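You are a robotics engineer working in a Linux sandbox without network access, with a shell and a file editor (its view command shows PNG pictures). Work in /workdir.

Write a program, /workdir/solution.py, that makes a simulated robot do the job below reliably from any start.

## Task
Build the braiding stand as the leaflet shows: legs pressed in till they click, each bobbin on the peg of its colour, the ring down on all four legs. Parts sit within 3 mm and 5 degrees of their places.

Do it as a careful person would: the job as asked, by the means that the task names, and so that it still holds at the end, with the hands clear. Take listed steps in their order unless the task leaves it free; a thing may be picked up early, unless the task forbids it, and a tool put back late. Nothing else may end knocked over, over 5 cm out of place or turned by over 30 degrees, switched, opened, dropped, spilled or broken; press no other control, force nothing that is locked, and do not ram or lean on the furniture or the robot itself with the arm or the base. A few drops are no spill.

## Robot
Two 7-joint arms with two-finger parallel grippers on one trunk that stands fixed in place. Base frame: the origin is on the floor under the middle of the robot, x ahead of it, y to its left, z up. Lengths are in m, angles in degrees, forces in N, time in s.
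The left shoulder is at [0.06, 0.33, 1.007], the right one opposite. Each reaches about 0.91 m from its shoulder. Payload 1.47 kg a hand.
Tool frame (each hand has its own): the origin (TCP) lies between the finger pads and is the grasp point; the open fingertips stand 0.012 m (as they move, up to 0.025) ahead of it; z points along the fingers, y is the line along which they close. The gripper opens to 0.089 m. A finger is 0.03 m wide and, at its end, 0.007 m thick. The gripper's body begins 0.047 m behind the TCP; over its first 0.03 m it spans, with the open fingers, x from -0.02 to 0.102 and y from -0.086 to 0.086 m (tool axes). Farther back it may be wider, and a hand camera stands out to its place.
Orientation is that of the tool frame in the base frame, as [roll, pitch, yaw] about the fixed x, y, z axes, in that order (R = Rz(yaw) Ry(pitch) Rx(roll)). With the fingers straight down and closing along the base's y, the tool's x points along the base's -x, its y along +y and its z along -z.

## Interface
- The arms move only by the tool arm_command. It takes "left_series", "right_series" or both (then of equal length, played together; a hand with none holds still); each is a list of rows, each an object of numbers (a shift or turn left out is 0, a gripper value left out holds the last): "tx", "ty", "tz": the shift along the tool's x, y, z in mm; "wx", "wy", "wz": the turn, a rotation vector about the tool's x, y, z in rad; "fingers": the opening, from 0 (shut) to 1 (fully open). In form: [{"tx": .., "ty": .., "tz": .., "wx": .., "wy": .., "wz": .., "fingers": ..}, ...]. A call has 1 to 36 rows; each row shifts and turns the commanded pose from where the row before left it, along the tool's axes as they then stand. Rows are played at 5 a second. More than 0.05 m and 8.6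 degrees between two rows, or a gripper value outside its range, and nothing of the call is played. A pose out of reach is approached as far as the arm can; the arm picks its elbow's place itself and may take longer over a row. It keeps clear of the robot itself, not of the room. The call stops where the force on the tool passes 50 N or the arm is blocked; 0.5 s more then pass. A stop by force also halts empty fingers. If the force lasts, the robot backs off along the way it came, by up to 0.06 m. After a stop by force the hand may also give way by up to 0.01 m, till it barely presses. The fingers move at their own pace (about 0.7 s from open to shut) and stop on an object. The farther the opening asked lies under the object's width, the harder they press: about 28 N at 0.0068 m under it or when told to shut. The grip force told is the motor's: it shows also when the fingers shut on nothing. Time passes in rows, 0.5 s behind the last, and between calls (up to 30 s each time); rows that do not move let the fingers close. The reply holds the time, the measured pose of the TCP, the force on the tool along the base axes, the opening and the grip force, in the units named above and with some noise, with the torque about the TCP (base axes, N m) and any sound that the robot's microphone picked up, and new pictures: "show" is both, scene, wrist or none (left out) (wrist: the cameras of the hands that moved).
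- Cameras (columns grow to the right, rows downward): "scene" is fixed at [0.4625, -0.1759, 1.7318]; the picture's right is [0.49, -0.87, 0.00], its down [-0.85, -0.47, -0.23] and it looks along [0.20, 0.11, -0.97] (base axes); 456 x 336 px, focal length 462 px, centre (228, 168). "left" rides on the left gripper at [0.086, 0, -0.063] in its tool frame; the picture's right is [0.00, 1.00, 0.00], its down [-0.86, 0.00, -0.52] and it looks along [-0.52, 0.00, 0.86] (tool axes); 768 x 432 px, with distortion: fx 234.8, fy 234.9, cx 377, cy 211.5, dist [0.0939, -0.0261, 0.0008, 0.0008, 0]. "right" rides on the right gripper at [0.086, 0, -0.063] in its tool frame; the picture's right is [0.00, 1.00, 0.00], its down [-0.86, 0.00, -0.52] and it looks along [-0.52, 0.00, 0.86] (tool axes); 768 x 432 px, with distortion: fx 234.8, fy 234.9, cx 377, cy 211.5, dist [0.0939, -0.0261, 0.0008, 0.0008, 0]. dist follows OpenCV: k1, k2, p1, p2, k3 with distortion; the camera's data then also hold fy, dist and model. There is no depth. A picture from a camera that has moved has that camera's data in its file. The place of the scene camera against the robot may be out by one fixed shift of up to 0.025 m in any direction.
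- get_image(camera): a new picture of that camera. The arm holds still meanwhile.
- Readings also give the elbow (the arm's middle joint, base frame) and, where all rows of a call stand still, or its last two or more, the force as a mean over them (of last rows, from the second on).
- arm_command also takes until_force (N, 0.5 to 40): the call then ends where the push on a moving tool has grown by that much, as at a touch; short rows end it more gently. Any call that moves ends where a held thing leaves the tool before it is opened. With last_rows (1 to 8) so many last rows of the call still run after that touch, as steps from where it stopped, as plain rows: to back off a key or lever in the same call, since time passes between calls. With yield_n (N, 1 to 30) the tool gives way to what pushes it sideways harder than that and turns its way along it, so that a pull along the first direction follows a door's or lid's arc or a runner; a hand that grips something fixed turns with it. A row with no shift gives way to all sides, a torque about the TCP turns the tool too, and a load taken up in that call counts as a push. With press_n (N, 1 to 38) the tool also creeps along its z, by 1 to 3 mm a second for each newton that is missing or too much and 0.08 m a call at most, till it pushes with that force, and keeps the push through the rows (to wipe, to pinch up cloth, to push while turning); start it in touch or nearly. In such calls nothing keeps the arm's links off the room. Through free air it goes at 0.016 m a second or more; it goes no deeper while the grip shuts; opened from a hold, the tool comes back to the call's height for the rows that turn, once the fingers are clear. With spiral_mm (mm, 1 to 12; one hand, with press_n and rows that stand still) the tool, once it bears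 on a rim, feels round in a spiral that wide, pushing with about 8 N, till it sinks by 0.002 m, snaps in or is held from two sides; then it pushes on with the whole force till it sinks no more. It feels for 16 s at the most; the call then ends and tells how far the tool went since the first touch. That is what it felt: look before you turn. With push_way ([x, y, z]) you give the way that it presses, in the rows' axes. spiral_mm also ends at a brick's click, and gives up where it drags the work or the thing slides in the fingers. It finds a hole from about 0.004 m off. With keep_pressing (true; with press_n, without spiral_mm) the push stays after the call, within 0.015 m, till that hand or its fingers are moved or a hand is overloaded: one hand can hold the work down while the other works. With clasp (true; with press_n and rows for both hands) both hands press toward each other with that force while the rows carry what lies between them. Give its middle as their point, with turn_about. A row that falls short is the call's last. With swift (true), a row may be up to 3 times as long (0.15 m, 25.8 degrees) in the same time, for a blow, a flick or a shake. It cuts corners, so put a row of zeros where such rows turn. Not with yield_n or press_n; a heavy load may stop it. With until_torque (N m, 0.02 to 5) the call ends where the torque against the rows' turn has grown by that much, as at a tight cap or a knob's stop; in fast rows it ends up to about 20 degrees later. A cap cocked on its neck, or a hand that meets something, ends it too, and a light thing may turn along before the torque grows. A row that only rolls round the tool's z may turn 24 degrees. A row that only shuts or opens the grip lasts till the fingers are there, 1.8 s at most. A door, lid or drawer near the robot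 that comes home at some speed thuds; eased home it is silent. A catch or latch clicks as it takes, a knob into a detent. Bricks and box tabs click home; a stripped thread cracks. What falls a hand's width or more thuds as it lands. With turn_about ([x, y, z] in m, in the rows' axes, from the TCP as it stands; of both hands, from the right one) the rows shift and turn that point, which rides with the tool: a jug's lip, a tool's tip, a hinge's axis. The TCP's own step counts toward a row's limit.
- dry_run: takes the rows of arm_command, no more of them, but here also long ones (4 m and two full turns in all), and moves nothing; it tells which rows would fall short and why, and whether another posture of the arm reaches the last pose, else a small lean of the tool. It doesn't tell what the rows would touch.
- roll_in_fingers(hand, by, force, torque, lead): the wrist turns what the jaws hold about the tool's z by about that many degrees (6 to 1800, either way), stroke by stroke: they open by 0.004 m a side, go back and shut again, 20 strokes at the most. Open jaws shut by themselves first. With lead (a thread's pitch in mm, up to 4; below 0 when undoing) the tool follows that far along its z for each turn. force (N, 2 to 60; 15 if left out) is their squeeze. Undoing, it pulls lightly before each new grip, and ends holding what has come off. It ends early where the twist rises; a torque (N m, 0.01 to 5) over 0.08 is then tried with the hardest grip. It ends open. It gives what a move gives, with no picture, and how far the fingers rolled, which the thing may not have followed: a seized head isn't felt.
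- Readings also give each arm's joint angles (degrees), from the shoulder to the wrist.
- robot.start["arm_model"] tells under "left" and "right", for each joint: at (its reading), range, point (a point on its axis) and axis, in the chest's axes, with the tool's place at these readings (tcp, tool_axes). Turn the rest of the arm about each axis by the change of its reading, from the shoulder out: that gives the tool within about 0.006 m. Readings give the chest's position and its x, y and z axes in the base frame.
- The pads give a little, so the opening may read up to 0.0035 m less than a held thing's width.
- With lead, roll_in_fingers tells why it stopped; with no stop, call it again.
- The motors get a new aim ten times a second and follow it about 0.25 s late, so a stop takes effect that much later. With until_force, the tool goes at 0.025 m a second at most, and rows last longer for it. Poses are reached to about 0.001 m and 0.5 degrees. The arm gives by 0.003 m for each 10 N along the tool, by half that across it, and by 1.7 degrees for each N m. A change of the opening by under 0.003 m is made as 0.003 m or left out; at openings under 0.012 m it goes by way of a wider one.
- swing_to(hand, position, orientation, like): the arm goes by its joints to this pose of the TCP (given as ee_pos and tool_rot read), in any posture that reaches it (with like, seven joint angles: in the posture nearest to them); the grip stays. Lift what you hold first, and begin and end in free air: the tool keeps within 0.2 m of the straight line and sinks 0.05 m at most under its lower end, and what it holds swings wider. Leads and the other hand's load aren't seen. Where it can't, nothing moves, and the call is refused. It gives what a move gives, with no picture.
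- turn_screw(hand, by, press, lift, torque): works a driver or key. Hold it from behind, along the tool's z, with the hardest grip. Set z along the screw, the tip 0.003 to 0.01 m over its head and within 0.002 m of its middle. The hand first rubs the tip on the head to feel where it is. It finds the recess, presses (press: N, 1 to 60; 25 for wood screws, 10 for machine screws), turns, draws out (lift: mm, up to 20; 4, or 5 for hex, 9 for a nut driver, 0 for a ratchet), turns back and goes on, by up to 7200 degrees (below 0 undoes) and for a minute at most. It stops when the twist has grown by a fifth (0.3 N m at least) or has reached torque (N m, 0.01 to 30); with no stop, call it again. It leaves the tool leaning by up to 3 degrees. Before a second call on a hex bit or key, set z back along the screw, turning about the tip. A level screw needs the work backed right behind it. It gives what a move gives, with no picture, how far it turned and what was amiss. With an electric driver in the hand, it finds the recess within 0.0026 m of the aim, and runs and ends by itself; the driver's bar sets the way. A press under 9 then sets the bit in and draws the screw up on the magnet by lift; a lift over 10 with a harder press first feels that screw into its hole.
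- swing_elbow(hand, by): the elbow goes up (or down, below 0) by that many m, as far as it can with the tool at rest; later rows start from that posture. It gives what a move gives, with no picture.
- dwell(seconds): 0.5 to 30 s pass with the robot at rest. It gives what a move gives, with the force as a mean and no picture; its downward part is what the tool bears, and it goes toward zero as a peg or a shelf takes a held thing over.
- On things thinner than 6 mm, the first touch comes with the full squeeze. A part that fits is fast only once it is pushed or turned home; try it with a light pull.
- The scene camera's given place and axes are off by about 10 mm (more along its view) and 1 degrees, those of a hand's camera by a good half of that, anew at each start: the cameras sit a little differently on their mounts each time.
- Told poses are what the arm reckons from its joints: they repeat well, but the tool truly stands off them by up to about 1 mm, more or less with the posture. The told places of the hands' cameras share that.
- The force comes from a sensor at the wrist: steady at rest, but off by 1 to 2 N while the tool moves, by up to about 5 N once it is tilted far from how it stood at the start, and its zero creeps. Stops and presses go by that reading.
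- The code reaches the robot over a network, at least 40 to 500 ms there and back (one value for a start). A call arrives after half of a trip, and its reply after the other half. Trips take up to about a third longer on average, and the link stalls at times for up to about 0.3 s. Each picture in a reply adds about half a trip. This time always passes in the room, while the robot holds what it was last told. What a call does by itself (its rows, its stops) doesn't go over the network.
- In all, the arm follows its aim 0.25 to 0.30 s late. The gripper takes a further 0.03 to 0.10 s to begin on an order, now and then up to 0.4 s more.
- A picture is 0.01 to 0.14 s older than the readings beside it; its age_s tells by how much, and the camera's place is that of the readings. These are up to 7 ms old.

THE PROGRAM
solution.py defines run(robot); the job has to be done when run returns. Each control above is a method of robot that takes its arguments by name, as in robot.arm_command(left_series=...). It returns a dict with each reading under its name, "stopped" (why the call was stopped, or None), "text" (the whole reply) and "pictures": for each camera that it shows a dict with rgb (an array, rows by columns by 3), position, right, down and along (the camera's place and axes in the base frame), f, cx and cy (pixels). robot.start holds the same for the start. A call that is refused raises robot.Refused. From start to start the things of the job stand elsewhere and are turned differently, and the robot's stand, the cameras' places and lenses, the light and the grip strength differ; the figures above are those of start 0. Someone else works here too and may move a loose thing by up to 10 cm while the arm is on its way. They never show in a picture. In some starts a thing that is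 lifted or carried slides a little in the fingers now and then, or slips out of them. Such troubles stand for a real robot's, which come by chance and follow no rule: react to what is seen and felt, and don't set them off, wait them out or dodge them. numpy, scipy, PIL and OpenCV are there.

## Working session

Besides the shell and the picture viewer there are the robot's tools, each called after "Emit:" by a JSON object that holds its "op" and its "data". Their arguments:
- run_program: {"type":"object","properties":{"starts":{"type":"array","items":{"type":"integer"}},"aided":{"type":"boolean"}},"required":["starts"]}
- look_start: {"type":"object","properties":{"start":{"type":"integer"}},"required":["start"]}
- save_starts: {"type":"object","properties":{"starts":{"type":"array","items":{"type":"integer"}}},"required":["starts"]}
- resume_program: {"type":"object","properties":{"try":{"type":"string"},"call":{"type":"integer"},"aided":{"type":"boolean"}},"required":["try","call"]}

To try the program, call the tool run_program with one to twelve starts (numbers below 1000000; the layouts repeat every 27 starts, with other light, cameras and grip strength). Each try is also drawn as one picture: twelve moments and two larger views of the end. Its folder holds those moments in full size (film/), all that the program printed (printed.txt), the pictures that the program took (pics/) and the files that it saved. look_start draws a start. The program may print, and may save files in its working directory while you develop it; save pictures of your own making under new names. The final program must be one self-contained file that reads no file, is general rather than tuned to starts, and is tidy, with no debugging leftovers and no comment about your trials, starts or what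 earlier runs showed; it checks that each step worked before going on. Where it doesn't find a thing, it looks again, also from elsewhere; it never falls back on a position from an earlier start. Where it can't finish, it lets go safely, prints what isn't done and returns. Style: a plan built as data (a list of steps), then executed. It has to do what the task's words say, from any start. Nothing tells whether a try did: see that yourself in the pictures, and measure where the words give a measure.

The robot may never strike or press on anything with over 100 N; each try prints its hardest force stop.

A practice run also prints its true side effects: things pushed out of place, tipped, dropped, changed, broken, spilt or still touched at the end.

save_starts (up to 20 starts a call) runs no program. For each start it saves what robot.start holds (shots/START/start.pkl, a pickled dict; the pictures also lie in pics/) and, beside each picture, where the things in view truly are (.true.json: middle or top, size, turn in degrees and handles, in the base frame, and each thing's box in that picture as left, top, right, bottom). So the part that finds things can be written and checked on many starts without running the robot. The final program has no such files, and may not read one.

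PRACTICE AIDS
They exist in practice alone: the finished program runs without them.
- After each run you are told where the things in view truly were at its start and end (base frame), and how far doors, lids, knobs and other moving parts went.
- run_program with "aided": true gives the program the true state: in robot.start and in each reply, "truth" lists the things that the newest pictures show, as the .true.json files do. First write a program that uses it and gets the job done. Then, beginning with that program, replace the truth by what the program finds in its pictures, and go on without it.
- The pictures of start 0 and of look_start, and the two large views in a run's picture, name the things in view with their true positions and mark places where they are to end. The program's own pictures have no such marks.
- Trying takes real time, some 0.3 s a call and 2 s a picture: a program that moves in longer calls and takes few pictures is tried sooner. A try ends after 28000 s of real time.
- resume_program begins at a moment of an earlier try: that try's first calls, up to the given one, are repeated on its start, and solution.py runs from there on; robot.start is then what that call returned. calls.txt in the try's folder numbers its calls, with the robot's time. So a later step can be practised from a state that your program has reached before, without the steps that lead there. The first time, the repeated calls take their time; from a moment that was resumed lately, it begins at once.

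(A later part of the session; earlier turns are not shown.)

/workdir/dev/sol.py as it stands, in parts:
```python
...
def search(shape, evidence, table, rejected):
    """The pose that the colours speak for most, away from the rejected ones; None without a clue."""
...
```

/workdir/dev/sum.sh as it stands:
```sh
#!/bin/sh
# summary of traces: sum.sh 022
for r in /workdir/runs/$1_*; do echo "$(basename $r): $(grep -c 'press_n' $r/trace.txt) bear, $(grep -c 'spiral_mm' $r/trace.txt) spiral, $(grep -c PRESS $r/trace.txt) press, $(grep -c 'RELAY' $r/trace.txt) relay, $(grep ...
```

Emit:
{"op": "run_program", "data": {"starts": [41,45,46,47,50,51,52,53], "aided": true}}

```text
start 41: the program ran to its end; ended at 585 s after 275 calls; force stops 0; side effects: none; picture: runs/026_start41/film.png
truly, at the start (base frame, m): braiding stand base middle [0.677, -0.109, 0.763], turned -84.0 degrees; braiding bobbin middle [0.688, 0.089, 0.771], turned 12.0 degrees; braiding bobbin middle [0.508, -0.017, 0.76], turned -43.0 degrees; braiding bobbin middle [0.777, 0.073, 0.771], turned -15.0 degrees; braiding bobbin middle [0.63, 0.088, 0.771], turned -38.0 degrees; braiding ring middle [0.633, -0.356, 0.776], turned -100.0 degrees; stand leg middle [0.571, 0.156, 0.813], turned -88.0 degrees; stand leg middle [0.628, 0.157, 0.813], turned -88.0 degrees; stand leg middle [0.686, 0.159, 0.813], turned -88.0 degrees; stand leg middle [0.744, 0.161, 0.813], turned -88.0 degrees; leg board middle [0.659, 0.122, 0.755], turned -88.0 degrees; spool pack middle [0.572, 0.425, 0.759], turned -95.0 degrees; ring rest middle [0.633, -0.356, 0.753], turned -100.0 degrees; spool pack middle [0.66, 0.425, 0.759], turned -84.0 degrees
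truly, at the end (base frame, m): braiding stand base middle [0.677, -0.109, 0.763], turned -84.0 degrees; braiding bobbin middle [0.596, -0.044, 0.784], turned -14.0 degrees; braiding bobbin middle [0.612, -0.191, 0.784], turned -43.0 degrees; braiding bobbin middle [0.759, -0.174, 0.784], turned 26.0 degrees; braiding bobbin middle [0.743, -0.027, 0.784], turned -60.0 degrees; braiding ring middle [0.677, -0.109, 0.858], turned -84.0 degrees; stand leg middle [0.72, -0.143, 0.807], turned -113.0 degrees; stand leg middle [0.711, -0.066, 0.807], turned -103.0 degrees; stand leg middle [0.642, -0.152, 0.807], turned -117.0 degrees; stand leg middle [0.634, -0.074, 0.807], turned -113.0 degrees; spool pack middle [0.572, 0.425, 0.759], turned -95.0 degrees; ring rest middle [0.633, -0.356, 0.753], turned -100.0 degrees; spool pack middle [0.572, 0.519, 0.759], turned -86.0 degrees; spool pack middle [0.66, 0.425, 0.759], turned -84.0 degrees; calculator middle [0.3, -0.58, 0.81], turned 174.0 degrees; mat middle [0.66, 0.472, 0.742], turned -90.0 degrees
The stand is built.

start 45: the program ran to its end; ended at 494 s after 267 calls; force stops 0; side effects: none; picture: runs/026_start45/film.png
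truly, at the start (base frame, m): braiding stand base middle [0.67, -0.15, 0.763], turned -89.0 degrees; braiding bobbin middle [0.689, 0.036, 0.771], turned 10.0 degrees; braiding bobbin middle [0.524, -0.159, 0.76], turned -170.0 degrees; braiding bobbin middle [0.747, 0.036, 0.771], turned 60.0 degrees; braiding bobbin middle [0.631, 0.036, 0.771], turned -40.0 degrees; braiding ring middle [0.621, -0.42, 0.776], turned -70.0 degrees; stand leg middle [0.573, 0.106, 0.813], turned -90.0 degrees; stand leg middle [0.631, 0.106, 0.813], turned -90.0 degrees; stand leg middle [0.689, 0.106, 0.813], turned -90.0 degrees; stand leg middle [0.747, 0.106, 0.813], turned -90.0 degrees; leg board middle [0.66, 0.07, 0.755], turned -90.0 degrees; spool pack middle [0.572, 0.375, 0.759], turned -95.0 degrees; ring rest middle [0.621, -0.42, 0.753], turned -70.0 degrees; spool pack middle [0.66, 0.375, 0.759], turned -84.0 degrees
truly, at the end (base frame, m): braiding stand base middle [0.67, -0.15, 0.763], turned -89.0 degrees; braiding bobbin middle [0.595, -0.077, 0.784], turned -2.0 degrees; braiding bobbin middle [0.598, -0.225, 0.784], turned -168.0 degrees; braiding bobbin middle [0.745, -0.222, 0.784], turned 96.0 degrees; braiding bobbin middle [0.744, -0.074, 0.784], turned -72.0 degrees; braiding ring middle [0.671, -0.15, 0.858], turned -89.0 degrees; stand leg middle [0.71, -0.188, 0.807], turned -117.0 degrees; stand leg middle [0.709, -0.11, 0.807], turned -113.0 degrees; stand leg middle [0.631, -0.111, 0.807], turned -110.0 degrees; stand leg middle [0.632, -0.189, 0.807], turned -127.0 degrees; spool pack middle [0.572, 0.375, 0.759], turned -95.0 degrees; spool pack middle [0.572, 0.469, 0.759], turned -86.0 degrees; ring rest middle [0.621, -0.42, 0.753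], turned -70.0 degrees; spool pack middle [0.66, 0.375, 0.759], turned -84.0 degrees; spool pack middle [0.66, 0.469, 0.759], turned -92.0 degrees; mat middle [0.66, 0.422, 0.742], turned -90.0 degrees
The stand is built.

start 46: the program ran to its end; ended at 509 s after 269 calls; force stops 0; side effects: none; picture: runs/026_start46/film.png
truly, at the start (base frame, m): braiding stand base middle [0.718, -0.056, 0.763], turned -92.0 degrees; braiding bobbin middle [0.739, 0.136, 0.771], turned 10.0 degrees; braiding bobbin middle [0.747, 0.3, 0.76], turned 40.0 degrees; braiding bobbin middle [0.797, 0.136, 0.771], turned 60.0 degrees; braiding bobbin middle [0.681, 0.136, 0.771], turned -40.0 degrees; braiding ring middle [0.696, -0.284, 0.776], turned -86.0 degrees; stand leg middle [0.623, 0.206, 0.813], turned -90.0 degrees; stand leg middle [0.681, 0.206, 0.813], turned -90.0 degrees; stand leg middle [0.739, 0.206, 0.813], turned -90.0 degrees; stand leg middle [0.797, 0.206, 0.813], turned -90.0 degrees; spool pack middle [0.622, 0.475, 0.759], turned -95.0 degrees; leg board middle [0.71, 0.17, 0.755], turned -90.0 degrees; spool pack middle [0.71, 0.475, 0.759], turned -84.0 degrees; spool pack middle [0.622, 0.569, 0.759], turned -86.0 degrees
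truly, at the end (base frame, m): braiding stand base middle [0.717, -0.056, 0.763], turned -92.0 degrees; braiding bobbin middle [0.646, 0.021, 0.784], turned -8.0 degrees; braiding bobbin middle [0.64, -0.127, 0.784], turned 58.0 degrees; braiding bobbin middle [0.788, -0.132, 0.784], turned 83.0 degrees; braiding bobbin middle [0.794, 0.015, 0.784], turned -81.0 degrees; braiding ring middle [0.717, -0.056, 0.858], turned -92.0 degrees; stand leg middle [0.754, -0.096, 0.807], turned -102.0 degrees; stand leg middle [0.757, -0.018, 0.807], turned -106.0 degrees; stand leg middle [0.676, -0.093, 0.807], turned -105.0 degrees; stand leg middle [0.68, -0.015, 0.807], turned -99.0 degrees; calculator middle [0.35, -0.53, 0.81], turned 174.0 degrees; spool pack middle [0.622, 0.475, 0.759], turned -95.0 degrees; rubber stamp middle [0.38, -0.65, 0.839], turned -172.0 degrees; ring rest middle [0.696, -0.284, 0.753], turned -86.0 degrees; spool pack middle [0.622, 0.569, 0.759], turned -86.0 degrees; spool pack middle [0.71, 0.475, 0.759], turned -84.0 degrees
The stand is built.

start 47: the program ran to its end; ended at 601 s after 302 calls; force stops 0; side effects: none; picture: runs/026_start47/film.png
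truly, at the start (base frame, m): braiding stand base middle [0.688, -0.099, 0.763], turned -91.0 degrees; braiding bobbin middle [0.689, 0.086, 0.771], turned 10.0 degrees; braiding bobbin middle [0.784, 0.228, 0.76], turned -178.0 degrees; braiding bobbin middle [0.743, 0.108, 0.771], turned -172.0 degrees; braiding bobbin middle [0.631, 0.086, 0.771], turned -40.0 degrees; braiding ring middle [0.632, -0.363, 0.776], turned -102.0 degrees; stand leg middle [0.573, 0.156, 0.813], turned -90.0 degrees; stand leg middle [0.631, 0.156, 0.813], turned -90.0 degrees; stand leg middle [0.689, 0.156, 0.813], turned -90.0 degrees; stand leg middle [0.747, 0.156, 0.813], turned -90.0 degrees; spool pack middle [0.572, 0.425, 0.759], turned -95.0 degrees; spool pack middle [0.66, 0.425, 0.759], turned -84.0 degrees; spool pack middle [0.572, 0.519, 0.759], turned -86.0 degrees; mat middle [0.66, 0.472, 0.742], turned -90.0 degrees; leg board middle [0.66, 0.12, 0.755], turned -90.0 degrees; spool pack middle [0.66, 0.519, 0.759], turned -92.0 degrees
truly, at the end (base frame, m): braiding stand base middle [0.687, -0.099, 0.763], turned -91.0 degrees; braiding bobbin middle [0.614, -0.023, 0.784], turned -11.0 degrees; braiding bobbin middle [0.612, -0.172, 0.784], turned -146.0 degrees; braiding bobbin middle [0.76, -0.174, 0.784], turned -167.0 degrees; braiding bobbin middle [0.763, -0.026, 0.784], turned 160.0 degrees; braiding ring middle [0.687, -0.099, 0.858], turned -91.0 degrees; stand leg middle [0.726, -0.138, 0.807], turned -119.0 degrees; stand leg middle [0.727, -0.06, 0.807], turned -103.0 degrees; stand leg middle [0.648, -0.137, 0.807], turned -117.0 degrees; stand leg middle [0.649, -0.059, 0.807], turned -115.0 degrees; spool pack middle [0.572, 0.425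, 0.759], turned -95.0 degrees; ring rest middle [0.632, -0.363, 0.753], turned -102.0 degrees; spool pack middle [0.572, 0.519, 0.759], turned -86.0 degrees; spool pack middle [0.66, 0.425, 0.759], turned -84.0 degrees; calculator middle [0.3, -0.58, 0.81], turned 174.0 degrees; mat middle [0.66, 0.472, 0.742], turned -90.0 degrees
put the blue bobbin on its peg: the blue bobbin has slipped out of the fingers.
The stand is built.

start 50: the program ran to its end; ended at 476 s after 263 calls; force stops 0; side effects: none; picture: runs/026_start50/film.png
truly, at the start (base frame, m): braiding stand base middle [0.66, -0.1, 0.763], turned -90.0 degrees; braiding bobbin middle [0.689, 0.086, 0.771], turned 10.0 degrees; braiding bobbin middle [0.514, 0.179, 0.76], turned -172.0 degrees; braiding bobbin middle [0.746, 0.033, 0.765], turned 80.0 degrees; braiding bobbin middle [0.631, 0.086, 0.771], turned -40.0 degrees; braiding ring middle [0.64, -0.345, 0.776], turned -93.0 degrees; stand leg middle [0.573, 0.156, 0.813], turned -90.0 degrees; stand leg middle [0.631, 0.156, 0.813], turned -90.0 degrees; stand leg middle [0.689, 0.156, 0.813], turned -90.0 degrees; stand leg middle [0.747, 0.156, 0.813], turned -90.0 degrees; spool pack middle [0.572, 0.425, 0.759], turned -95.0 degrees; spool pack middle [0.66, 0.425, 0.759], turned -84.0 degrees; spool pack middle [0.572, 0.519, 0.759], turned -86.0 degrees; leg board middle [0.66, 0.12, 0.755], turned -90.0 degrees; mat middle [0.66, 0.472, 0.742], turned -90.0 degrees; spool pack middle [0.66, 0.519, 0.759], turned -92.0 degrees
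truly, at the end (base frame, m): braiding stand base middle [0.66, -0.1, 0.763], turned -90.0 degrees; braiding bobbin middle [0.586, -0.026, 0.784], turned -9.0 degrees; braiding bobbin middle [0.585, -0.175, 0.784], turned 172.0 degrees; braiding bobbin middle [0.734, -0.174, 0.784], turned -173.0 degrees; braiding bobbin middle [0.734, -0.027, 0.784], turned -70.0 degrees; braiding ring middle [0.659, -0.1, 0.858], turned -90.0 degrees; stand leg middle [0.699, -0.061, 0.807], turned -113.0 degrees; stand leg middle [0.699, -0.139, 0.807], turned -127.0 degrees; stand leg middle [0.621, -0.139, 0.807], turned -114.0 degrees; stand leg middle [0.621, -0.061, 0.807], turned -115.0 degrees; spool pack middle [0.572, 0.425, 0.759], turned -95.0 degrees; ring rest middle [0.64, -0.345, 0.753], turned -93.0 degrees; spool pack middle [0.572, 0.519, 0.759], turned -86.0 degrees; spool pack middle [0.66, 0.425, 0.759], turned -84.0 degrees; calculator middle [0.3, -0.58, 0.81], turned 174.0 degrees; mat middle [0.66, 0.472, 0.742], turned -90.0 degrees
The stand is built.

start 51: the program ran to its end; ended at 515 s after 275 calls; force stops 0; side effects: none; picture: runs/026_start51/film.png
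truly, at the start (base frame, m): braiding stand base middle [0.655, -0.205, 0.763], turned -100.0 degrees; braiding bobbin middle [0.689, -0.014, 0.771], turned 10.0 degrees; braiding bobbin middle [0.579, 0.154, 0.76], turned -97.0 degrees; braiding bobbin middle [0.747, -0.014, 0.771], turned 60.0 degrees; braiding bobbin middle [0.631, -0.014, 0.771], turned -40.0 degrees; braiding ring middle [0.637, -0.459, 0.776], turned -92.0 degrees; stand leg middle [0.573, 0.056, 0.813], turned -90.0 degrees; stand leg middle [0.631, 0.056, 0.813], turned -90.0 degrees; stand leg middle [0.689, 0.056, 0.813], turned -90.0 degrees; stand leg middle [0.747, 0.056, 0.813], turned -90.0 degrees; spool pack middle [0.572, 0.325, 0.759], turned -95.0 degrees; ring rest middle [0.637, -0.459, 0.753], turned -92.0 degrees; spool pack middle [0.66, 0.325, 0.759], turned -84.0 degrees; spool pack middle [0.572, 0.419, 0.759], turned -86.0 degrees; mat middle [0.66, 0.372, 0.742], turned -90.0 degrees; spool pack middle [0.66, 0.419, 0.759], turned -92.0 degrees
truly, at the end (base frame, m): braiding stand base middle [0.655, -0.205, 0.763], turned -100.0 degrees; braiding bobbin middle [0.596, -0.119, 0.784], turned 7.0 degrees; braiding bobbin middle [0.57, -0.265, 0.784], turned -138.0 degrees; braiding bobbin middle [0.715, -0.292, 0.784], turned 75.0 degrees; braiding bobbin middle [0.742, -0.146, 0.784], turned -75.0 degrees; braiding ring middle [0.656, -0.205, 0.858], turned -100.0 degrees; stand leg middle [0.687, -0.251, 0.807], turned -109.0 degrees; stand leg middle [0.624, -0.16, 0.807], turned -108.0 degrees; stand leg middle [0.701, -0.174, 0.807], turned -55.0 degrees; stand leg middle [0.61, -0.237, 0.807], turned -108.0 degrees; spool pack middle [0.572, 0.325,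 0.759], turned -95.0 degrees; spool pack middle [0.572, 0.419, 0.759], turned -86.0 degrees; spool pack middle [0.66, 0.325, 0.759], turned -84.0 degrees; spool pack middle [0.66, 0.419, 0.759], turned -92.0 degrees; ring rest middle [0.637, -0.459, 0.753], turned -92.0 degrees; mat middle [0.66, 0.372, 0.742], turned -90.0 degrees
put the yellow bobbin on its peg: the yellow bobbin is not where it was.
The stand is built.

start 52: the program ran to its end; ended at 531 s after 270 calls; force stops 0; side effects: none; picture: runs/026_start52/film.png
truly, at the start (base frame, m): braiding stand base middle [0.696, -0.05, 0.763], turned -80.0 degrees; braiding bobbin middle [0.689, 0.136, 0.771], turned 10.0 degrees; braiding bobbin middle [0.525, -0.025, 0.76], turned -92.0 degrees; braiding bobbin middle [0.747, 0.136, 0.771], turned 60.0 degrees; braiding bobbin middle [0.631, 0.136, 0.771], turned -40.0 degrees; braiding ring middle [0.646, -0.308, 0.776], turned -96.0 degrees; stand leg middle [0.573, 0.206, 0.813], turned -90.0 degrees; stand leg middle [0.631, 0.206, 0.813], turned -90.0 degrees; stand leg middle [0.689, 0.206, 0.813], turned -90.0 degrees; stand leg middle [0.747, 0.206, 0.813], turned -90.0 degrees; spool pack middle [0.572, 0.475, 0.759], turned -95.0 degrees; spool pack middle [0.66, 0.475, 0.759], turned -84.0 degrees; leg board middle [0.66, 0.17, 0.755], turned -90.0 degrees; spool pack middle [0.572, 0.569, 0.759], turned -86.0 degrees; mat middle [0.66, 0.522, 0.742], turned -90.0 degrees; spool pack middle [0.66, 0.569, 0.759], turned -92.0 degrees
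truly, at the end (base frame, m): braiding stand base middle [0.696, -0.049, 0.763], turned -80.0 degrees; braiding bobbin middle [0.61, 0.011, 0.784], turned -2.0 degrees; braiding bobbin middle [0.636, -0.135, 0.784], turned -95.0 degrees; braiding bobbin middle [0.782, -0.109, 0.784], turned 95.0 degrees; braiding bobbin middle [0.756, 0.037, 0.784], turned -67.0 degrees; braiding ring middle [0.696, -0.05, 0.858], turned -80.0 degrees; stand leg middle [0.741, -0.081, 0.807], turned -109.0 degrees; stand leg middle [0.727, -0.004, 0.807], turned -106.0 degrees; stand leg middle [0.664, -0.095, 0.807], turned -116.0 degrees; stand leg middle [0.65, -0.018, 0.807], turned -102.0 degrees; spool pack middle [0.572, 0.475, 0.759], turned -95.0 degrees; calculator middle [0.3, -0.53, 0.81], turned 174.0 degrees; ring rest middle [0.646, -0.308, 0.753], turned -96.0 degrees; spool pack middle [0.66, 0.475, 0.759], turned -84.0 degrees; spool pack middle [0.572, 0.569, 0.759], turned -86.0 degrees; rubber stamp middle [0.33, -0.65, 0.839], turned -172.0 degrees
The stand is built.

start 53: the program ran to its end; ended at 544 s after 268 calls; force stops 0; side effects: none; picture: runs/026_start53/film.png
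truly, at the start (base frame, m): braiding stand base middle [0.663, -0.09, 0.763], turned -94.0 degrees; braiding bobbin middle [0.689, 0.086, 0.771], turned 10.0 degrees; braiding bobbin middle [0.52, -0.143, 0.76], turned 88.0 degrees; braiding bobbin middle [0.747, 0.086, 0.771], turned 60.0 degrees; braiding bobbin middle [0.631, 0.086, 0.771], turned -40.0 degrees; braiding ring middle [0.671, -0.314, 0.776], turned -96.0 degrees; stand leg middle [0.573, 0.156, 0.813], turned -90.0 degrees; stand leg middle [0.631, 0.156, 0.813], turned -90.0 degrees; stand leg middle [0.689, 0.156, 0.813], turned -90.0 degrees; stand leg middle [0.747, 0.156, 0.813], turned -90.0 degrees; leg board middle [0.66, 0.12, 0.755], turned -90.0 degrees; spool pack middle [0.572, 0.425, 0.759], turned -95.0 degrees; ring rest middle [0.671, -0.314, 0.753], turned -96.0 degrees
truly, at the end (base frame, m): braiding stand base middle [0.663, -0.09, 0.763], turned -94.0 degrees; braiding bobbin middle [0.595, -0.01, 0.784], turned -12.0 degrees; braiding bobbin middle [0.584, -0.158, 0.784], turned 95.0 degrees; braiding bobbin middle [0.732, -0.169, 0.784], turned 82.0 degrees; braiding bobbin middle [0.743, -0.021, 0.784], turned -71.0 degrees; braiding ring middle [0.663, -0.09, 0.858], turned -94.0 degrees; stand leg middle [0.705, -0.054, 0.807], turned -104.0 degrees; stand leg middle [0.621, -0.126, 0.807], turned -121.0 degrees; stand leg middle [0.627, -0.048, 0.807], turned -114.0 degrees; stand leg middle [0.699, -0.132, 0.807], turned -132.0 degrees; spool pack middle [0.572, 0.425, 0.759], turned -95.0 degrees; spool pack middle [0.572, 0.519, 0.759], turned -86.0 degrees; spool pack middle [0.66, 0.425, 0.759], turned -84.0 degrees; ring rest middle [0.671, -0.314, 0.753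], turned -96.0 degrees; calculator middle [0.3, -0.58, 0.81], turned 174.0 degrees; mat middle [0.66, 0.472, 0.742], turned -90.0 degrees
The stand is built.
```

```bash
cd /workdir; dev/sum.sh 026; for r in runs/026_*; do echo $r; grep -E "held" $r/trace.txt | python3 -c "
import sys,re
import numpy as np
E=[]
for l in sys.stdin:
    m=re.search(r'held (\d+) (\S+) (.*) err\[(.*?)\] t(\S+)/(\d+) chg \[(.*?)\]',l)
    if not m: continue
    e=np.array(m[4].split(),float); c=np.array(m[7].split(),float)
    if np.abs(e).max()>3 or np.abs(c[:3]).max()>3.5 or np.abs(c[3:]).max()>3 or float(m[2])<0.45: print('  ',l.strip())
"; done; grep -n -B12 -A25 "slipped" runs/026_start47/trace.txt | cut -c1-190
```

```text
026_start41: 4 bear, 0 spiral, 0 press, 0 relay, 0 lost, real 617.
026_start45: 4 bear, 0 spiral, 0 press, 0 relay, 0 lost, real 564.
026_start46: 2 bear, 0 spiral, 0 press, 0 relay, 0 lost, real 577.
026_start47: 2 bear, 0 spiral, 0 press, 2 relay, 0 lost, real 653.
026_start50: 0 bear, 0 spiral, 0 press, 0 relay, 0 lost, real 557.
026_start51: 3 bear, 0 spiral, 0 press, 0 relay, 2 lost, real 570.
026_start52: 2 bear, 0 spiral, 1 press, 0 relay, 0 lost, real 605.
026_start53: 1 bear, 0 spiral, 0 press, 0 relay, 0 lost, real 593.
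runs/026_start41
   held 22 0.58 leg err[-0.5 -1.3  1.1] t0.2/1 chg [ -2.7  -1.2 -12.8   0.   -0.   -0. ]
runs/026_start45
runs/026_start46
runs/026_start47
runs/026_start50
   held 12 0.59 leg err[ 0.8  0.7 -3.8] t0.2/0 chg [-0.2  0.7 -2.5 -0.1  0.  -0. ]
   held 13 0.65 leg err[ 1.4  0.2 -3.5] t0.1/0 chg [-1.   0.1 -0.6 -0.1  0.1 -0. ]
   held 17 0.64 leg err[ 1.1 -0.3 -3.1] t0.1/0 chg [-0.9  0.7 -1.  -0.1  0.   0. ]
runs/026_start51
runs/026_start52
runs/026_start53
167-155 310s arm_c l 12  [0.6264 0.0856 1.0197|-30.1 39.8 -0.2] o52.4 F [-0.2  0.2 -0.8] J [  1   5  22 120  10  15 -16] 
168-   look 36 blue bobbin err[-1.5 -0.5 -0.1] t0.0/0
169-157 319s arm_c l 10 {'until_force': 6} [0.6264 0.0867 0.8570|-30.0 39.9 -0.2] o52.4 F [-0.2  0.2 -0.8] J  
170-   look 37 blue bobbin err[-1.5 -0.6 -0.1] t0.0/0
171-159 321s arm_c l 2  [0.6270 0.0866 0.8470|-30.0 39.9 -0.2] o52.4 F [-0.1  0.3 -0.8] J  
172-160 325s arm_c l 5 {'until_force': 6} [0.6265 0.0872 0.7863|-30.0 39.9 -0.2] o52.4 F [-0.4  0.2 -0.9] J  
173-161 326s arm_c l 1  [0.6264 0.0877 0.7861|-30.5 40.3 0.4] o35.7 F [-0.3  0.3 -0.7] J  
174-162 328s arm_c l 6  [0.6269 0.0874 0.8366|-30.5 40.3 0.4] o35.7 F [-0.5  0.4 -1.2] J  
175-   held 38 0.66 blue bobbin err[-0.6 -1.4 -0.2] t0.4/1 chg [ 0.6 -2.2 -0.   0.   0.  -0. ]
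176-   look 38 
177-   CHOOSE blue bobbin left cost 0.7 final [0.6269 0.0874 0.8366|-30.5 40.3 0.4] [0.7601 -0.0217 0.7998|-55.2 40.0 -0.1] 0.0357
178-165 332s arm_c l 19  [0.6935 0.0635 0.8671|-39.7 40.0 0.1] o0.0 F [-0.3  0.2 -0.8] J [ -4  35  28 108   1   2 -26] row 8 (left hand): the held thing left the tool; the commanded pose is 
179:   MISHAP the blue bobbin has slipped out of the fingers
180-   find 0 blue bobbin LOST
181-167 334s arm_c l 3  [0.6932 0.0636 0.9203|-39.6 40.0 0.1] o0.0 F [-0.2  0.3 -0.8] J  
182-168 336s arm_c l 6  [0.6561 -0.0299 0.9200|-45.1 25.1 -0.1] o88.7 F [-0.2  0.5 -0.4] J  
183-   look 39 
184-   find 1 blue bobbin LOST
185-171 338s arm_c l 2  [0.6563 -0.0295 0.9405|-45.1 25.2 -0.1] o88.7 F [-0.4  0.4 -0.8] J  
186-172 342s arm_c l 13  [0.5462 -0.0196 0.9398|5.1 52.0 -0.1] o88.7 F [-0.2 -0.4 -1.5] J [ 71  14 -29 119 -73  31 109] 
187-   look 40 
188-   find 2 blue bobbin err[-1.1 -0.5 -0.3] t90.0/90
189-   CHOOSE blue bobbin left cost 22.2 RELAY [0.6026 0.0345 0.7785|-93.0 30.0 -0.0] [0.5829 0.2645 0.7785|-60.0 30.0 0.0] 0.04
190-175 352s arm_c l 18  [0.6022 0.0348 0.9394|-92.9 30.2 0.0] o56.8 F [-0.4  0.8  0. ] J [-34  48  72  96 -22  52 -56] 
191-   look 41 blue bobbin err[-1.2 -0.4 -0.3] t90.0/90
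192-177 358s arm_c l 6 {'until_force': 6} [0.6021 0.0337 0.8486|-93.1 29.7 0.2] o56.8 F [-0.1  0.8 -0.3] J  
193-   look 42 blue bobbin err[-1.4 -0.2 -0.3] t90.0/90
194-179 360s arm_c l 2  [0.6016 0.0346 0.8385|-93.1 29.8 0.2] o56.8 F [-0.6  1.1  0. ] J  
195-180 363s arm_c l 4 {'until_force': 6} [0.6023 0.0345 0.7785|-92.9 30.2 -0.1] o56.8 F [-0.4  0.9 -0.3] J  
196-181 365s arm_c l 1  [0.6022 0.0346 0.7787|-92.9 30.2 -0.1] o40.1 F [-0.5  0.8 -0.1] J  
197-182 367s arm_c l 6  [0.6016 0.0349 0.8290|-92.9 30.2 -0.1] o40.1 F [-0.3  0.8 -0.4] J  
198-   held 43 0.58 blue bobbin err[-1.3  0.9 -1.9] t89.9/90 chg [-1.2  1.1 -2.2  0.   0.   0. ]
199-   look 43 
200-   CHOOSE blue bobbin left cost 17.7 RELAY [0.6016 0.0349 0.8290|-92.9 30.2 -0.1] [0.5848 0.2636 0.7810|-60.0 28.2 0.0] 0.0401
201-185 380s arm_c l 24  [0.5843 0.2637 0.8313|-59.8 28.0 -0.2] o40.1 F [-0.4  0.4 -0.7] J [-65  39  66 127 -23  24 -47] 
202-   held 44 0.56 blue bobbin err[-2.1  0.8 -2.5] t89.8/90 chg [-0.3  0.5 -0.5  0.  -0.   0. ]
203-   look 44 
204-187 383s arm_c l 3 {'until_force': 5} [0.5855 0.2631 0.7936|-59.8 28.0 -0.2] o40.1 F [-0.4  0.2 -0.7] J  
```

Emit:
{"op": "run_program", "data": {"starts": [27,28,29,30,31,32,33,34], "aided": true}}

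```text
start 27: the program ran to its end; ended at 886 s after 348 calls; force stops 0; side effects: bs leg1 on the floor; picture: runs/027_start27/film.png
truly, at the start (base frame, m): braiding stand base middle [0.662, -0.184, 0.763], turned -93.0 degrees; braiding bobbin middle [0.688, -0.013, 0.771], turned 14.0 degrees; braiding bobbin middle [0.669, 0.137, 0.76], turned 122.0 degrees; braiding bobbin middle [0.756, -0.03, 0.771], turned 115.0 degrees; braiding bobbin middle [0.63, -0.017, 0.771], turned -36.0 degrees; braiding ring middle [0.69, -0.414, 0.776], turned -77.0 degrees; stand leg middle [0.567, 0.049, 0.813], turned -86.0 degrees; stand leg middle [0.625, 0.053, 0.813], turned -86.0 degrees; stand leg middle [0.683, 0.057, 0.813], turned -86.0 degrees; stand leg middle [0.741, 0.061, 0.813], turned -86.0 degrees; ring rest middle [0.69, -0.414, 0.753], turned -77.0 degrees; spool pack middle [0.572, 0.325, 0.759], turned -95.0 degrees; leg board middle [0.656, 0.019, 0.755], turned -86.0 degrees; spool pack middle [0.66, 0.325, 0.759], turned -84.0 degrees; spool pack middle [0.572, 0.419, 0.759], turned -86.0 degrees; mat middle [0.66, 0.372, 0.742], turned -90.0 degrees
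truly, at the end (base frame, m): braiding stand base middle [0.662, -0.184, 0.763], turned -93.0 degrees; braiding bobbin middle [0.688, -0.013, 0.771], turned 14.0 degrees; braiding bobbin middle [0.669, 0.137, 0.76], turned 122.0 degrees; braiding bobbin middle [0.756, -0.03, 0.771], turned 115.0 degrees; braiding bobbin middle [0.63, -0.017, 0.771], turned -36.0 degrees; braiding ring middle [0.69, -0.414, 0.776], turned -77.0 degrees; stand leg middle [0.319, -0.069, 0.011], turned 129.0 degrees; stand leg middle [0.699, -0.225, 0.807], turned -88.0 degrees; stand leg middle [0.621, -0.221, 0.807], turned -116.0 degrees; stand leg middle [0.703, -0.147, 0.807], turned -101.0 degrees; spool pack middle [0.572, 0.325, 0.759], turned -95.0 degrees; spool pack middle [0.572, 0.419, 0.759], turned -86.0 degrees; spool pack middle [0.66, 0.325, 0.759], turned -84.0 degrees; spool pack middle [0.66, 0.419, 0.759], turned -92.0 degrees; mat middle [0.66, 0.372, 0.742], turned -90.0 degrees; ring rest middle [0.69, -0.414, 0.753], turned -77.0 degrees
press in the leg by the green peg: the hand touched something on its way down.
press in the leg by the green peg: the hand touched something on its way down.
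press in the leg by the green peg: the leg has slipped out of the fingers.
press in the leg by the red peg: there is no way to bring the leg to its place.
press in the leg by the red peg: there is no way to bring the leg to its place.
press in the leg by the red peg: there is no way to bring the leg to its place.
press in the leg by the red peg: there is no way to bring the leg to its place.
press in the leg by the red peg: there is no way to bring the leg to its place.
press in the leg by the red peg: there is no way to bring the leg to its place.
press in the leg by the red peg: there is no way to bring the leg to its place.
press in the leg by the red peg: there is no way to bring the leg to its place.
press in the leg by the red peg: there is no way to bring the leg to its place.
press in the leg by the red peg: there is no way to bring the leg to its place.
Not done: press in the leg by the red peg; put the green bobbin on its peg; put the blue bobbin on its peg; put the yellow bobbin on its peg; put the red bobbin on its peg; check the legs and the bobbins; put the ring down on the legs; check the whole stand; take the hands away.

start 28: the program ran to its end; ended at 511 s after 269 calls; force stops 0; side effects: none; picture: runs/027_start28/film.png
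truly, at the start (base frame, m): braiding stand base middle [0.662, -0.104, 0.763], turned -95.0 degrees; braiding bobbin middle [0.689, 0.086, 0.771], turned 10.0 degrees; braiding bobbin middle [0.52, -0.12, 0.76], turned -177.0 degrees; braiding bobbin middle [0.583, 0.21, 0.764], turned -72.0 degrees; braiding bobbin middle [0.631, 0.086, 0.771], turned -40.0 degrees; braiding ring middle [0.647, -0.324, 0.776], turned -85.0 degrees; stand leg middle [0.573, 0.156, 0.813], turned -90.0 degrees; stand leg middle [0.631, 0.156, 0.813], turned -90.0 degrees; stand leg middle [0.689, 0.156, 0.813], turned -90.0 degrees; stand leg middle [0.747, 0.156, 0.813], turned -90.0 degrees; spool pack middle [0.572, 0.425, 0.759], turned -95.0 degrees; leg board middle [0.66, 0.12, 0.755], turned -90.0 degrees; spool pack middle [0.66, 0.425, 0.759], turned -84.0 degrees; spool pack middle [0.572, 0.519, 0.759], turned -86.0 degrees
truly, at the end (base frame, m): braiding stand base middle [0.662, -0.104, 0.763], turned -95.0 degrees; braiding bobbin middle [0.596, -0.023, 0.784], turned -3.0 degrees; braiding bobbin middle [0.582, -0.171, 0.784], turned -175.0 degrees; braiding bobbin middle [0.73, -0.183, 0.784], turned -106.0 degrees; braiding bobbin middle [0.743, -0.036, 0.784], turned -65.0 degrees; braiding ring middle [0.663, -0.104, 0.858], turned -95.0 degrees; stand leg middle [0.705, -0.068, 0.807], turned -107.0 degrees; stand leg middle [0.62, -0.139, 0.807], turned -117.0 degrees; stand leg middle [0.698, -0.146, 0.807], turned -133.0 degrees; stand leg middle [0.627, -0.061, 0.807], turned -114.0 degrees; spool pack middle [0.572, 0.425, 0.759], turned -95.0 degrees; spool pack middle [0.572, 0.519, 0.759], turned -86.0 degrees; ring rest middle [0.647, -0.324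, 0.753], turned -85.0 degrees; spool pack middle [0.66, 0.425, 0.759], turned -84.0 degrees; calculator middle [0.3, -0.58, 0.81], turned 174.0 degrees; mat middle [0.66, 0.472, 0.742], turned -90.0 degrees
The stand is built.

start 29: the program ran to its end; ended at 567 s after 266 calls; force stops 0; side effects: none; picture: runs/027_start29/film.png
truly, at the start (base frame, m): braiding stand base middle [0.686, -0.099, 0.763], turned -81.0 degrees; braiding bobbin middle [0.689, 0.086, 0.771], turned 10.0 degrees; braiding bobbin middle [0.506, -0.062, 0.76], turned 83.0 degrees; braiding bobbin middle [0.747, 0.086, 0.771], turned 60.0 degrees; braiding bobbin middle [0.631, 0.086, 0.771], turned -40.0 degrees; braiding ring middle [0.631, -0.364, 0.776], turned -82.0 degrees; stand leg middle [0.573, 0.156, 0.813], turned -90.0 degrees; stand leg middle [0.631, 0.156, 0.813], turned -90.0 degrees; stand leg middle [0.689, 0.156, 0.813], turned -90.0 degrees; stand leg middle [0.747, 0.156, 0.813], turned -90.0 degrees; leg board middle [0.66, 0.12, 0.755], turned -90.0 degrees; spool pack middle [0.572, 0.425, 0.759], turned -95.0 degrees; spool pack middle [0.66, 0.425, 0.759], turned -84.0 degrees; ring rest middle [0.631, -0.364, 0.753], turned -82.0 degrees; spool pack middle [0.572, 0.519, 0.759], turned -86.0 degrees
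truly, at the end (base frame, m): braiding stand base middle [0.686, -0.099, 0.763], turned -81.0 degrees; braiding bobbin middle [0.602, -0.038, 0.784], turned -9.0 degrees; braiding bobbin middle [0.625, -0.184, 0.784], turned 74.0 degrees; braiding bobbin middle [0.771, -0.161, 0.784], turned 97.0 degrees; braiding bobbin middle [0.748, -0.015, 0.784], turned -56.0 degrees; braiding ring middle [0.686, -0.099, 0.858], turned -81.0 degrees; stand leg middle [0.731, -0.132, 0.807], turned -118.0 degrees; stand leg middle [0.718, -0.055, 0.807], turned -111.0 degrees; stand leg middle [0.654, -0.144, 0.807], turned -121.0 degrees; stand leg middle [0.641, -0.067, 0.807], turned -116.0 degrees; spool pack middle [0.572, 0.425, 0.759], turned -95.0 degrees; ring rest middle [0.631, -0.364, 0.753], turned -82.0 degrees; spool pack middle [0.572, 0.519, 0.759], turned -86.0 degrees; spool pack middle [0.66, 0.425, 0.759], turned -84.0 degrees; calculator middle [0.3, -0.58, 0.81], turned 174.0 degrees; mat middle [0.66, 0.472, 0.742], turned -90.0 degrees
The stand is built.

start 30: the program ran to its end; ended at 610 s after 278 calls; force stops 0; side effects: none; picture: runs/027_start30/film.png
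truly, at the start (base frame, m): braiding stand base middle [0.681, -0.149, 0.763], turned -96.0 degrees; braiding bobbin middle [0.689, 0.036, 0.771], turned 10.0 degrees; braiding bobbin middle [0.577, 0.203, 0.76], turned -103.0 degrees; braiding bobbin middle [0.781, 0.036, 0.771], turned -156.0 degrees; braiding bobbin middle [0.631, 0.036, 0.771], turned -40.0 degrees; braiding ring middle [0.631, -0.4, 0.776], turned -114.0 degrees; stand leg middle [0.573, 0.106, 0.813], turned -90.0 degrees; stand leg middle [0.631, 0.106, 0.813], turned -90.0 degrees; stand leg middle [0.689, 0.106, 0.813], turned -90.0 degrees; stand leg middle [0.747, 0.106, 0.813], turned -90.0 degrees; spool pack middle [0.572, 0.375, 0.759], turned -95.0 degrees; leg board middle [0.66, 0.07, 0.755], turned -90.0 degrees; spool pack middle [0.66, 0.375, 0.759], turned -84.0 degrees; spool pack middle [0.572, 0.469, 0.759], turned -86.0 degrees
truly, at the end (base frame, m): braiding stand base middle [0.681, -0.149, 0.763], turned -96.0 degrees; braiding bobbin middle [0.616, -0.068, 0.784], turned 4.0 degrees; braiding bobbin middle [0.6, -0.215, 0.784], turned -130.0 degrees; braiding bobbin middle [0.747, -0.231, 0.784], turned -147.0 degrees; braiding bobbin middle [0.763, -0.084, 0.784], turned -71.0 degrees; braiding ring middle [0.681, -0.15, 0.858], turned -96.0 degrees; stand leg middle [0.716, -0.192, 0.807], turned -117.0 degrees; stand leg middle [0.724, -0.115, 0.807], turned -112.0 degrees; stand leg middle [0.647, -0.106, 0.807], turned -118.0 degrees; stand leg middle [0.638, -0.184, 0.807], turned -128.0 degrees; spool pack middle [0.572, 0.375, 0.759], turned -95.0 degrees; spool pack middle [0.572, 0.469, 0.759], turned -86.0 degrees; ring rest middle [0.631, -0.4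, 0.753], turned -114.0 degrees; spool pack middle [0.66, 0.375, 0.759], turned -84.0 degrees; spool pack middle [0.66, 0.469, 0.759], turned -92.0 degrees; mat middle [0.66, 0.422, 0.742], turned -90.0 degrees
The stand is built.

start 31: the program ran to its end; ended at 593 s after 334 calls; force stops 0; side effects: none; picture: runs/027_start31/film.png
truly, at the start (base frame, m): braiding stand base middle [0.66, -0.05, 0.763], turned -90.0 degrees; braiding bobbin middle [0.689, 0.136, 0.771], turned 10.0 degrees; braiding bobbin middle [0.691, 0.262, 0.76], turned 122.0 degrees; braiding bobbin middle [0.779, 0.084, 0.76], turned 105.0 degrees; braiding bobbin middle [0.631, 0.136, 0.771], turned -40.0 degrees; braiding ring middle [0.647, -0.282, 0.776], turned -77.0 degrees; stand leg middle [0.573, 0.206, 0.813], turned -90.0 degrees; stand leg middle [0.631, 0.206, 0.813], turned -90.0 degrees; stand leg middle [0.689, 0.206, 0.813], turned -90.0 degrees; stand leg middle [0.747, 0.206, 0.813], turned -90.0 degrees; spool pack middle [0.572, 0.475, 0.759], turned -95.0 degrees; leg board middle [0.66, 0.17, 0.755], turned -90.0 degrees; spool pack middle [0.66, 0.475, 0.759], turned -84.0 degrees; spool pack middle [0.572, 0.569, 0.759], turned -86.0 degrees; mat middle [0.66, 0.522, 0.742], turned -90.0 degrees; spool pack middle [0.66, 0.569, 0.759], turned -92.0 degrees
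truly, at the end (base frame, m): braiding stand base middle [0.66, -0.05, 0.763], turned -90.0 degrees; braiding bobbin middle [0.586, 0.024, 0.784], turned 4.0 degrees; braiding bobbin middle [0.586, -0.124, 0.784], turned 165.0 degrees; braiding bobbin middle [0.734, -0.124, 0.784], turned 145.0 degrees; braiding bobbin middle [0.734, 0.024, 0.784], turned -85.0 degrees; braiding ring middle [0.66, -0.05, 0.858], turned -90.0 degrees; stand leg middle [0.699, -0.089, 0.807], turned -116.0 degrees; stand leg middle [0.699, -0.011, 0.807], turned -100.0 degrees; stand leg middle [0.621, -0.089, 0.807], turned -112.0 degrees; stand leg middle [0.621, -0.011, 0.807], turned -114.0 degrees; spool pack middle [0.572, 0.475, 0.759], turned -95.0 degrees; calculator middle [0.3, -0.53, 0.81], turned 174.0 degrees; ring rest middle [0.647, -0.282, 0.753], turned -77.0 degrees; spool pack middle [0.66, 0.475, 0.759], turned -84.0 degrees; spool pack middle [0.572, 0.569, 0.759], turned -86.0 degrees; rubber stamp middle [0.33, -0.65, 0.839], turned -172.0 degrees
put the red bobbin on its peg: the red bobbin has slipped out of the fingers.
put the red bobbin on its peg: the fingertips have missed the red bobbin.
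The stand is built.

start 32: the program ran to its end; ended at 567 s after 277 calls; force stops 0; side effects: none; picture: runs/027_start32/film.png
truly, at the start (base frame, m): braiding stand base middle [0.654, -0.055, 0.763], turned -89.0 degrees; braiding bobbin middle [0.679, 0.136, 0.771], turned 7.0 degrees; braiding bobbin middle [0.543, 0.068, 0.758], turned 178.0 degrees; braiding bobbin middle [0.737, 0.133, 0.771], turned 57.0 degrees; braiding bobbin middle [0.621, 0.139, 0.771], turned -43.0 degrees; braiding ring middle [0.632, -0.271, 0.776], turned -94.0 degrees; stand leg middle [0.567, 0.213, 0.813], turned -93.0 degrees; stand leg middle [0.625, 0.209, 0.813], turned -93.0 degrees; stand leg middle [0.683, 0.206, 0.813], turned -93.0 degrees; stand leg middle [0.741, 0.203, 0.813], turned -93.0 degrees; leg board middle [0.652, 0.172, 0.755], turned -93.0 degrees; spool pack middle [0.572, 0.475, 0.759], turned -95.0 degrees; ring rest middle [0.632, -0.271, 0.753], turned -94.0 degrees; spool pack middle [0.66, 0.475, 0.759], turned -84.0 degrees; spool pack middle [0.572, 0.569, 0.759], turned -86.0 degrees; mat middle [0.66, 0.522, 0.742], turned -90.0 degrees
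truly, at the end (base frame, m): braiding stand base middle [0.654, -0.054, 0.763], turned -89.0 degrees; braiding bobbin middle [0.579, 0.018, 0.784], turned -13.0 degrees; braiding bobbin middle [0.582, -0.13, 0.784], turned 170.0 degrees; braiding bobbin middle [0.73, -0.126, 0.784], turned 103.0 degrees; braiding bobbin middle [0.727, 0.021, 0.784], turned -97.0 degrees; braiding ring middle [0.654, -0.054, 0.858], turned -89.0 degrees; stand leg middle [0.694, -0.092, 0.807], turned -119.0 degrees; stand leg middle [0.692, -0.014, 0.807], turned -110.0 degrees; stand leg middle [0.616, -0.094, 0.807], turned -110.0 degrees; stand leg middle [0.614, -0.016, 0.807], turned -114.0 degrees; spool pack middle [0.572, 0.475, 0.759], turned -95.0 degrees; calculator middle [0.3, -0.53, 0.81], turned 174.0 degrees; ring rest middle [0.632, -0.271, 0.753], turned -94.0 degrees; spool pack middle [0.66, 0.475, 0.759], turned -84.0 degrees; spool pack middle [0.572, 0.569, 0.759], turned -86.0 degrees; rubber stamp middle [0.33, -0.65, 0.839], turned -172.0 degrees
put the red bobbin on its peg: the red bobbin has slipped out of the fingers.
The stand is built.

start 33: the program ran to its end; ended at 806 s after 463 calls; force stops 0; side effects: none; picture: runs/027_start33/film.png
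truly, at the start (base frame, m): braiding stand base middle [0.657, -0.157, 0.763], turned -95.0 degrees; braiding bobbin middle [0.689, 0.036, 0.771], turned 10.0 degrees; braiding bobbin middle [0.734, 0.177, 0.76], turned -131.0 degrees; braiding bobbin middle [0.744, -0.037, 0.758], turned 173.0 degrees; braiding bobbin middle [0.631, 0.036, 0.771], turned -40.0 degrees; braiding ring middle [0.633, -0.395, 0.776], turned -86.0 degrees; stand leg middle [0.573, 0.106, 0.813], turned -90.0 degrees; stand leg middle [0.631, 0.106, 0.813], turned -90.0 degrees; stand leg middle [0.689, 0.106, 0.813], turned -90.0 degrees; stand leg middle [0.747, 0.106, 0.813], turned -90.0 degrees; spool pack middle [0.572, 0.375, 0.759], turned -95.0 degrees; leg board middle [0.66, 0.07, 0.755], turned -90.0 degrees; spool pack middle [0.66, 0.375, 0.759], turned -84.0 degrees; spool pack middle [0.572, 0.469, 0.759], turned -86.0 degrees; mat middle [0.66, 0.422, 0.742], turned -90.0 degrees; ring rest middle [0.633, -0.395, 0.753], turned -86.0 degrees
truly, at the end (base frame, m): 
put the red bobbin on its peg: the red bobbin has slipped out of the fingers.
check the whole stand: the yellow bobbin is not where it was.
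check the whole stand: the yellow bobbin is not to be found.
The stand is built.

start 34: the program ran to its end; ended at 483 s after 264 calls; force stops 0; side effects: none; picture: runs/027_start34/film.png
truly, at the start (base frame, m): braiding stand base middle [0.674, -0.088, 0.763], turned -87.0 degrees; braiding bobbin middle [0.689, 0.086, 0.771], turned 10.0 degrees; braiding bobbin middle [0.658, 0.245, 0.76], turned -115.0 degrees; braiding bobbin middle [0.771, 0.085, 0.771], turned -119.0 degrees; braiding bobbin middle [0.631, 0.086, 0.771], turned -40.0 degrees; braiding ring middle [0.621, -0.326, 0.776], turned -90.0 degrees; stand leg middle [0.573, 0.156, 0.813], turned -90.0 degrees; stand leg middle [0.631, 0.156, 0.813], turned -90.0 degrees; stand leg middle [0.689, 0.156, 0.813], turned -90.0 degrees; stand leg middle [0.747, 0.156, 0.813], turned -90.0 degrees; ring rest middle [0.621, -0.326, 0.753], turned -90.0 degrees; leg board middle [0.66, 0.12, 0.755], turned -90.0 degrees; spool pack middle [0.572, 0.425, 0.759], turned -95.0 degrees; spool pack middle [0.66, 0.425, 0.759], turned -84.0 degrees; spool pack middle [0.572, 0.519, 0.759], turned -86.0 degrees; mat middle [0.66, 0.472, 0.742], turned -90.0 degrees
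truly, at the end (base frame, m): braiding stand base middle [0.674, -0.088, 0.763], turned -87.0 degrees; braiding bobbin middle [0.596, -0.018, 0.784], turned -7.0 degrees; braiding bobbin middle [0.604, -0.166, 0.784], turned -145.0 degrees; braiding bobbin middle [0.752, -0.158, 0.784], turned -90.0 degrees; braiding bobbin middle [0.744, -0.01, 0.784], turned -75.0 degrees; braiding ring middle [0.674, -0.088, 0.858], turned -87.0 degrees; stand leg middle [0.711, -0.047, 0.807], turned -108.0 degrees; stand leg middle [0.633, -0.051, 0.807], turned -116.0 degrees; stand leg middle [0.715, -0.125, 0.807], turned -121.0 degrees; stand leg middle [0.637, -0.129, 0.807], turned -100.0 degrees; spool pack middle [0.572, 0.425, 0.759], turned -95.0 degrees; ring rest middle [0.621, -0.326, 0.753], turned -90.0 degrees; spool pack middle [0.572, 0.519, 0.759], turned -86.0 degrees; spool pack middle [0.66, 0.425, 0.759], turned -84.0 degrees; calculator middle [0.3, -0.58, 0.81], turned 174.0 degrees; mat middle [0.66, 0.472, 0.742], turned -90.0 degrees
The stand is built.
```

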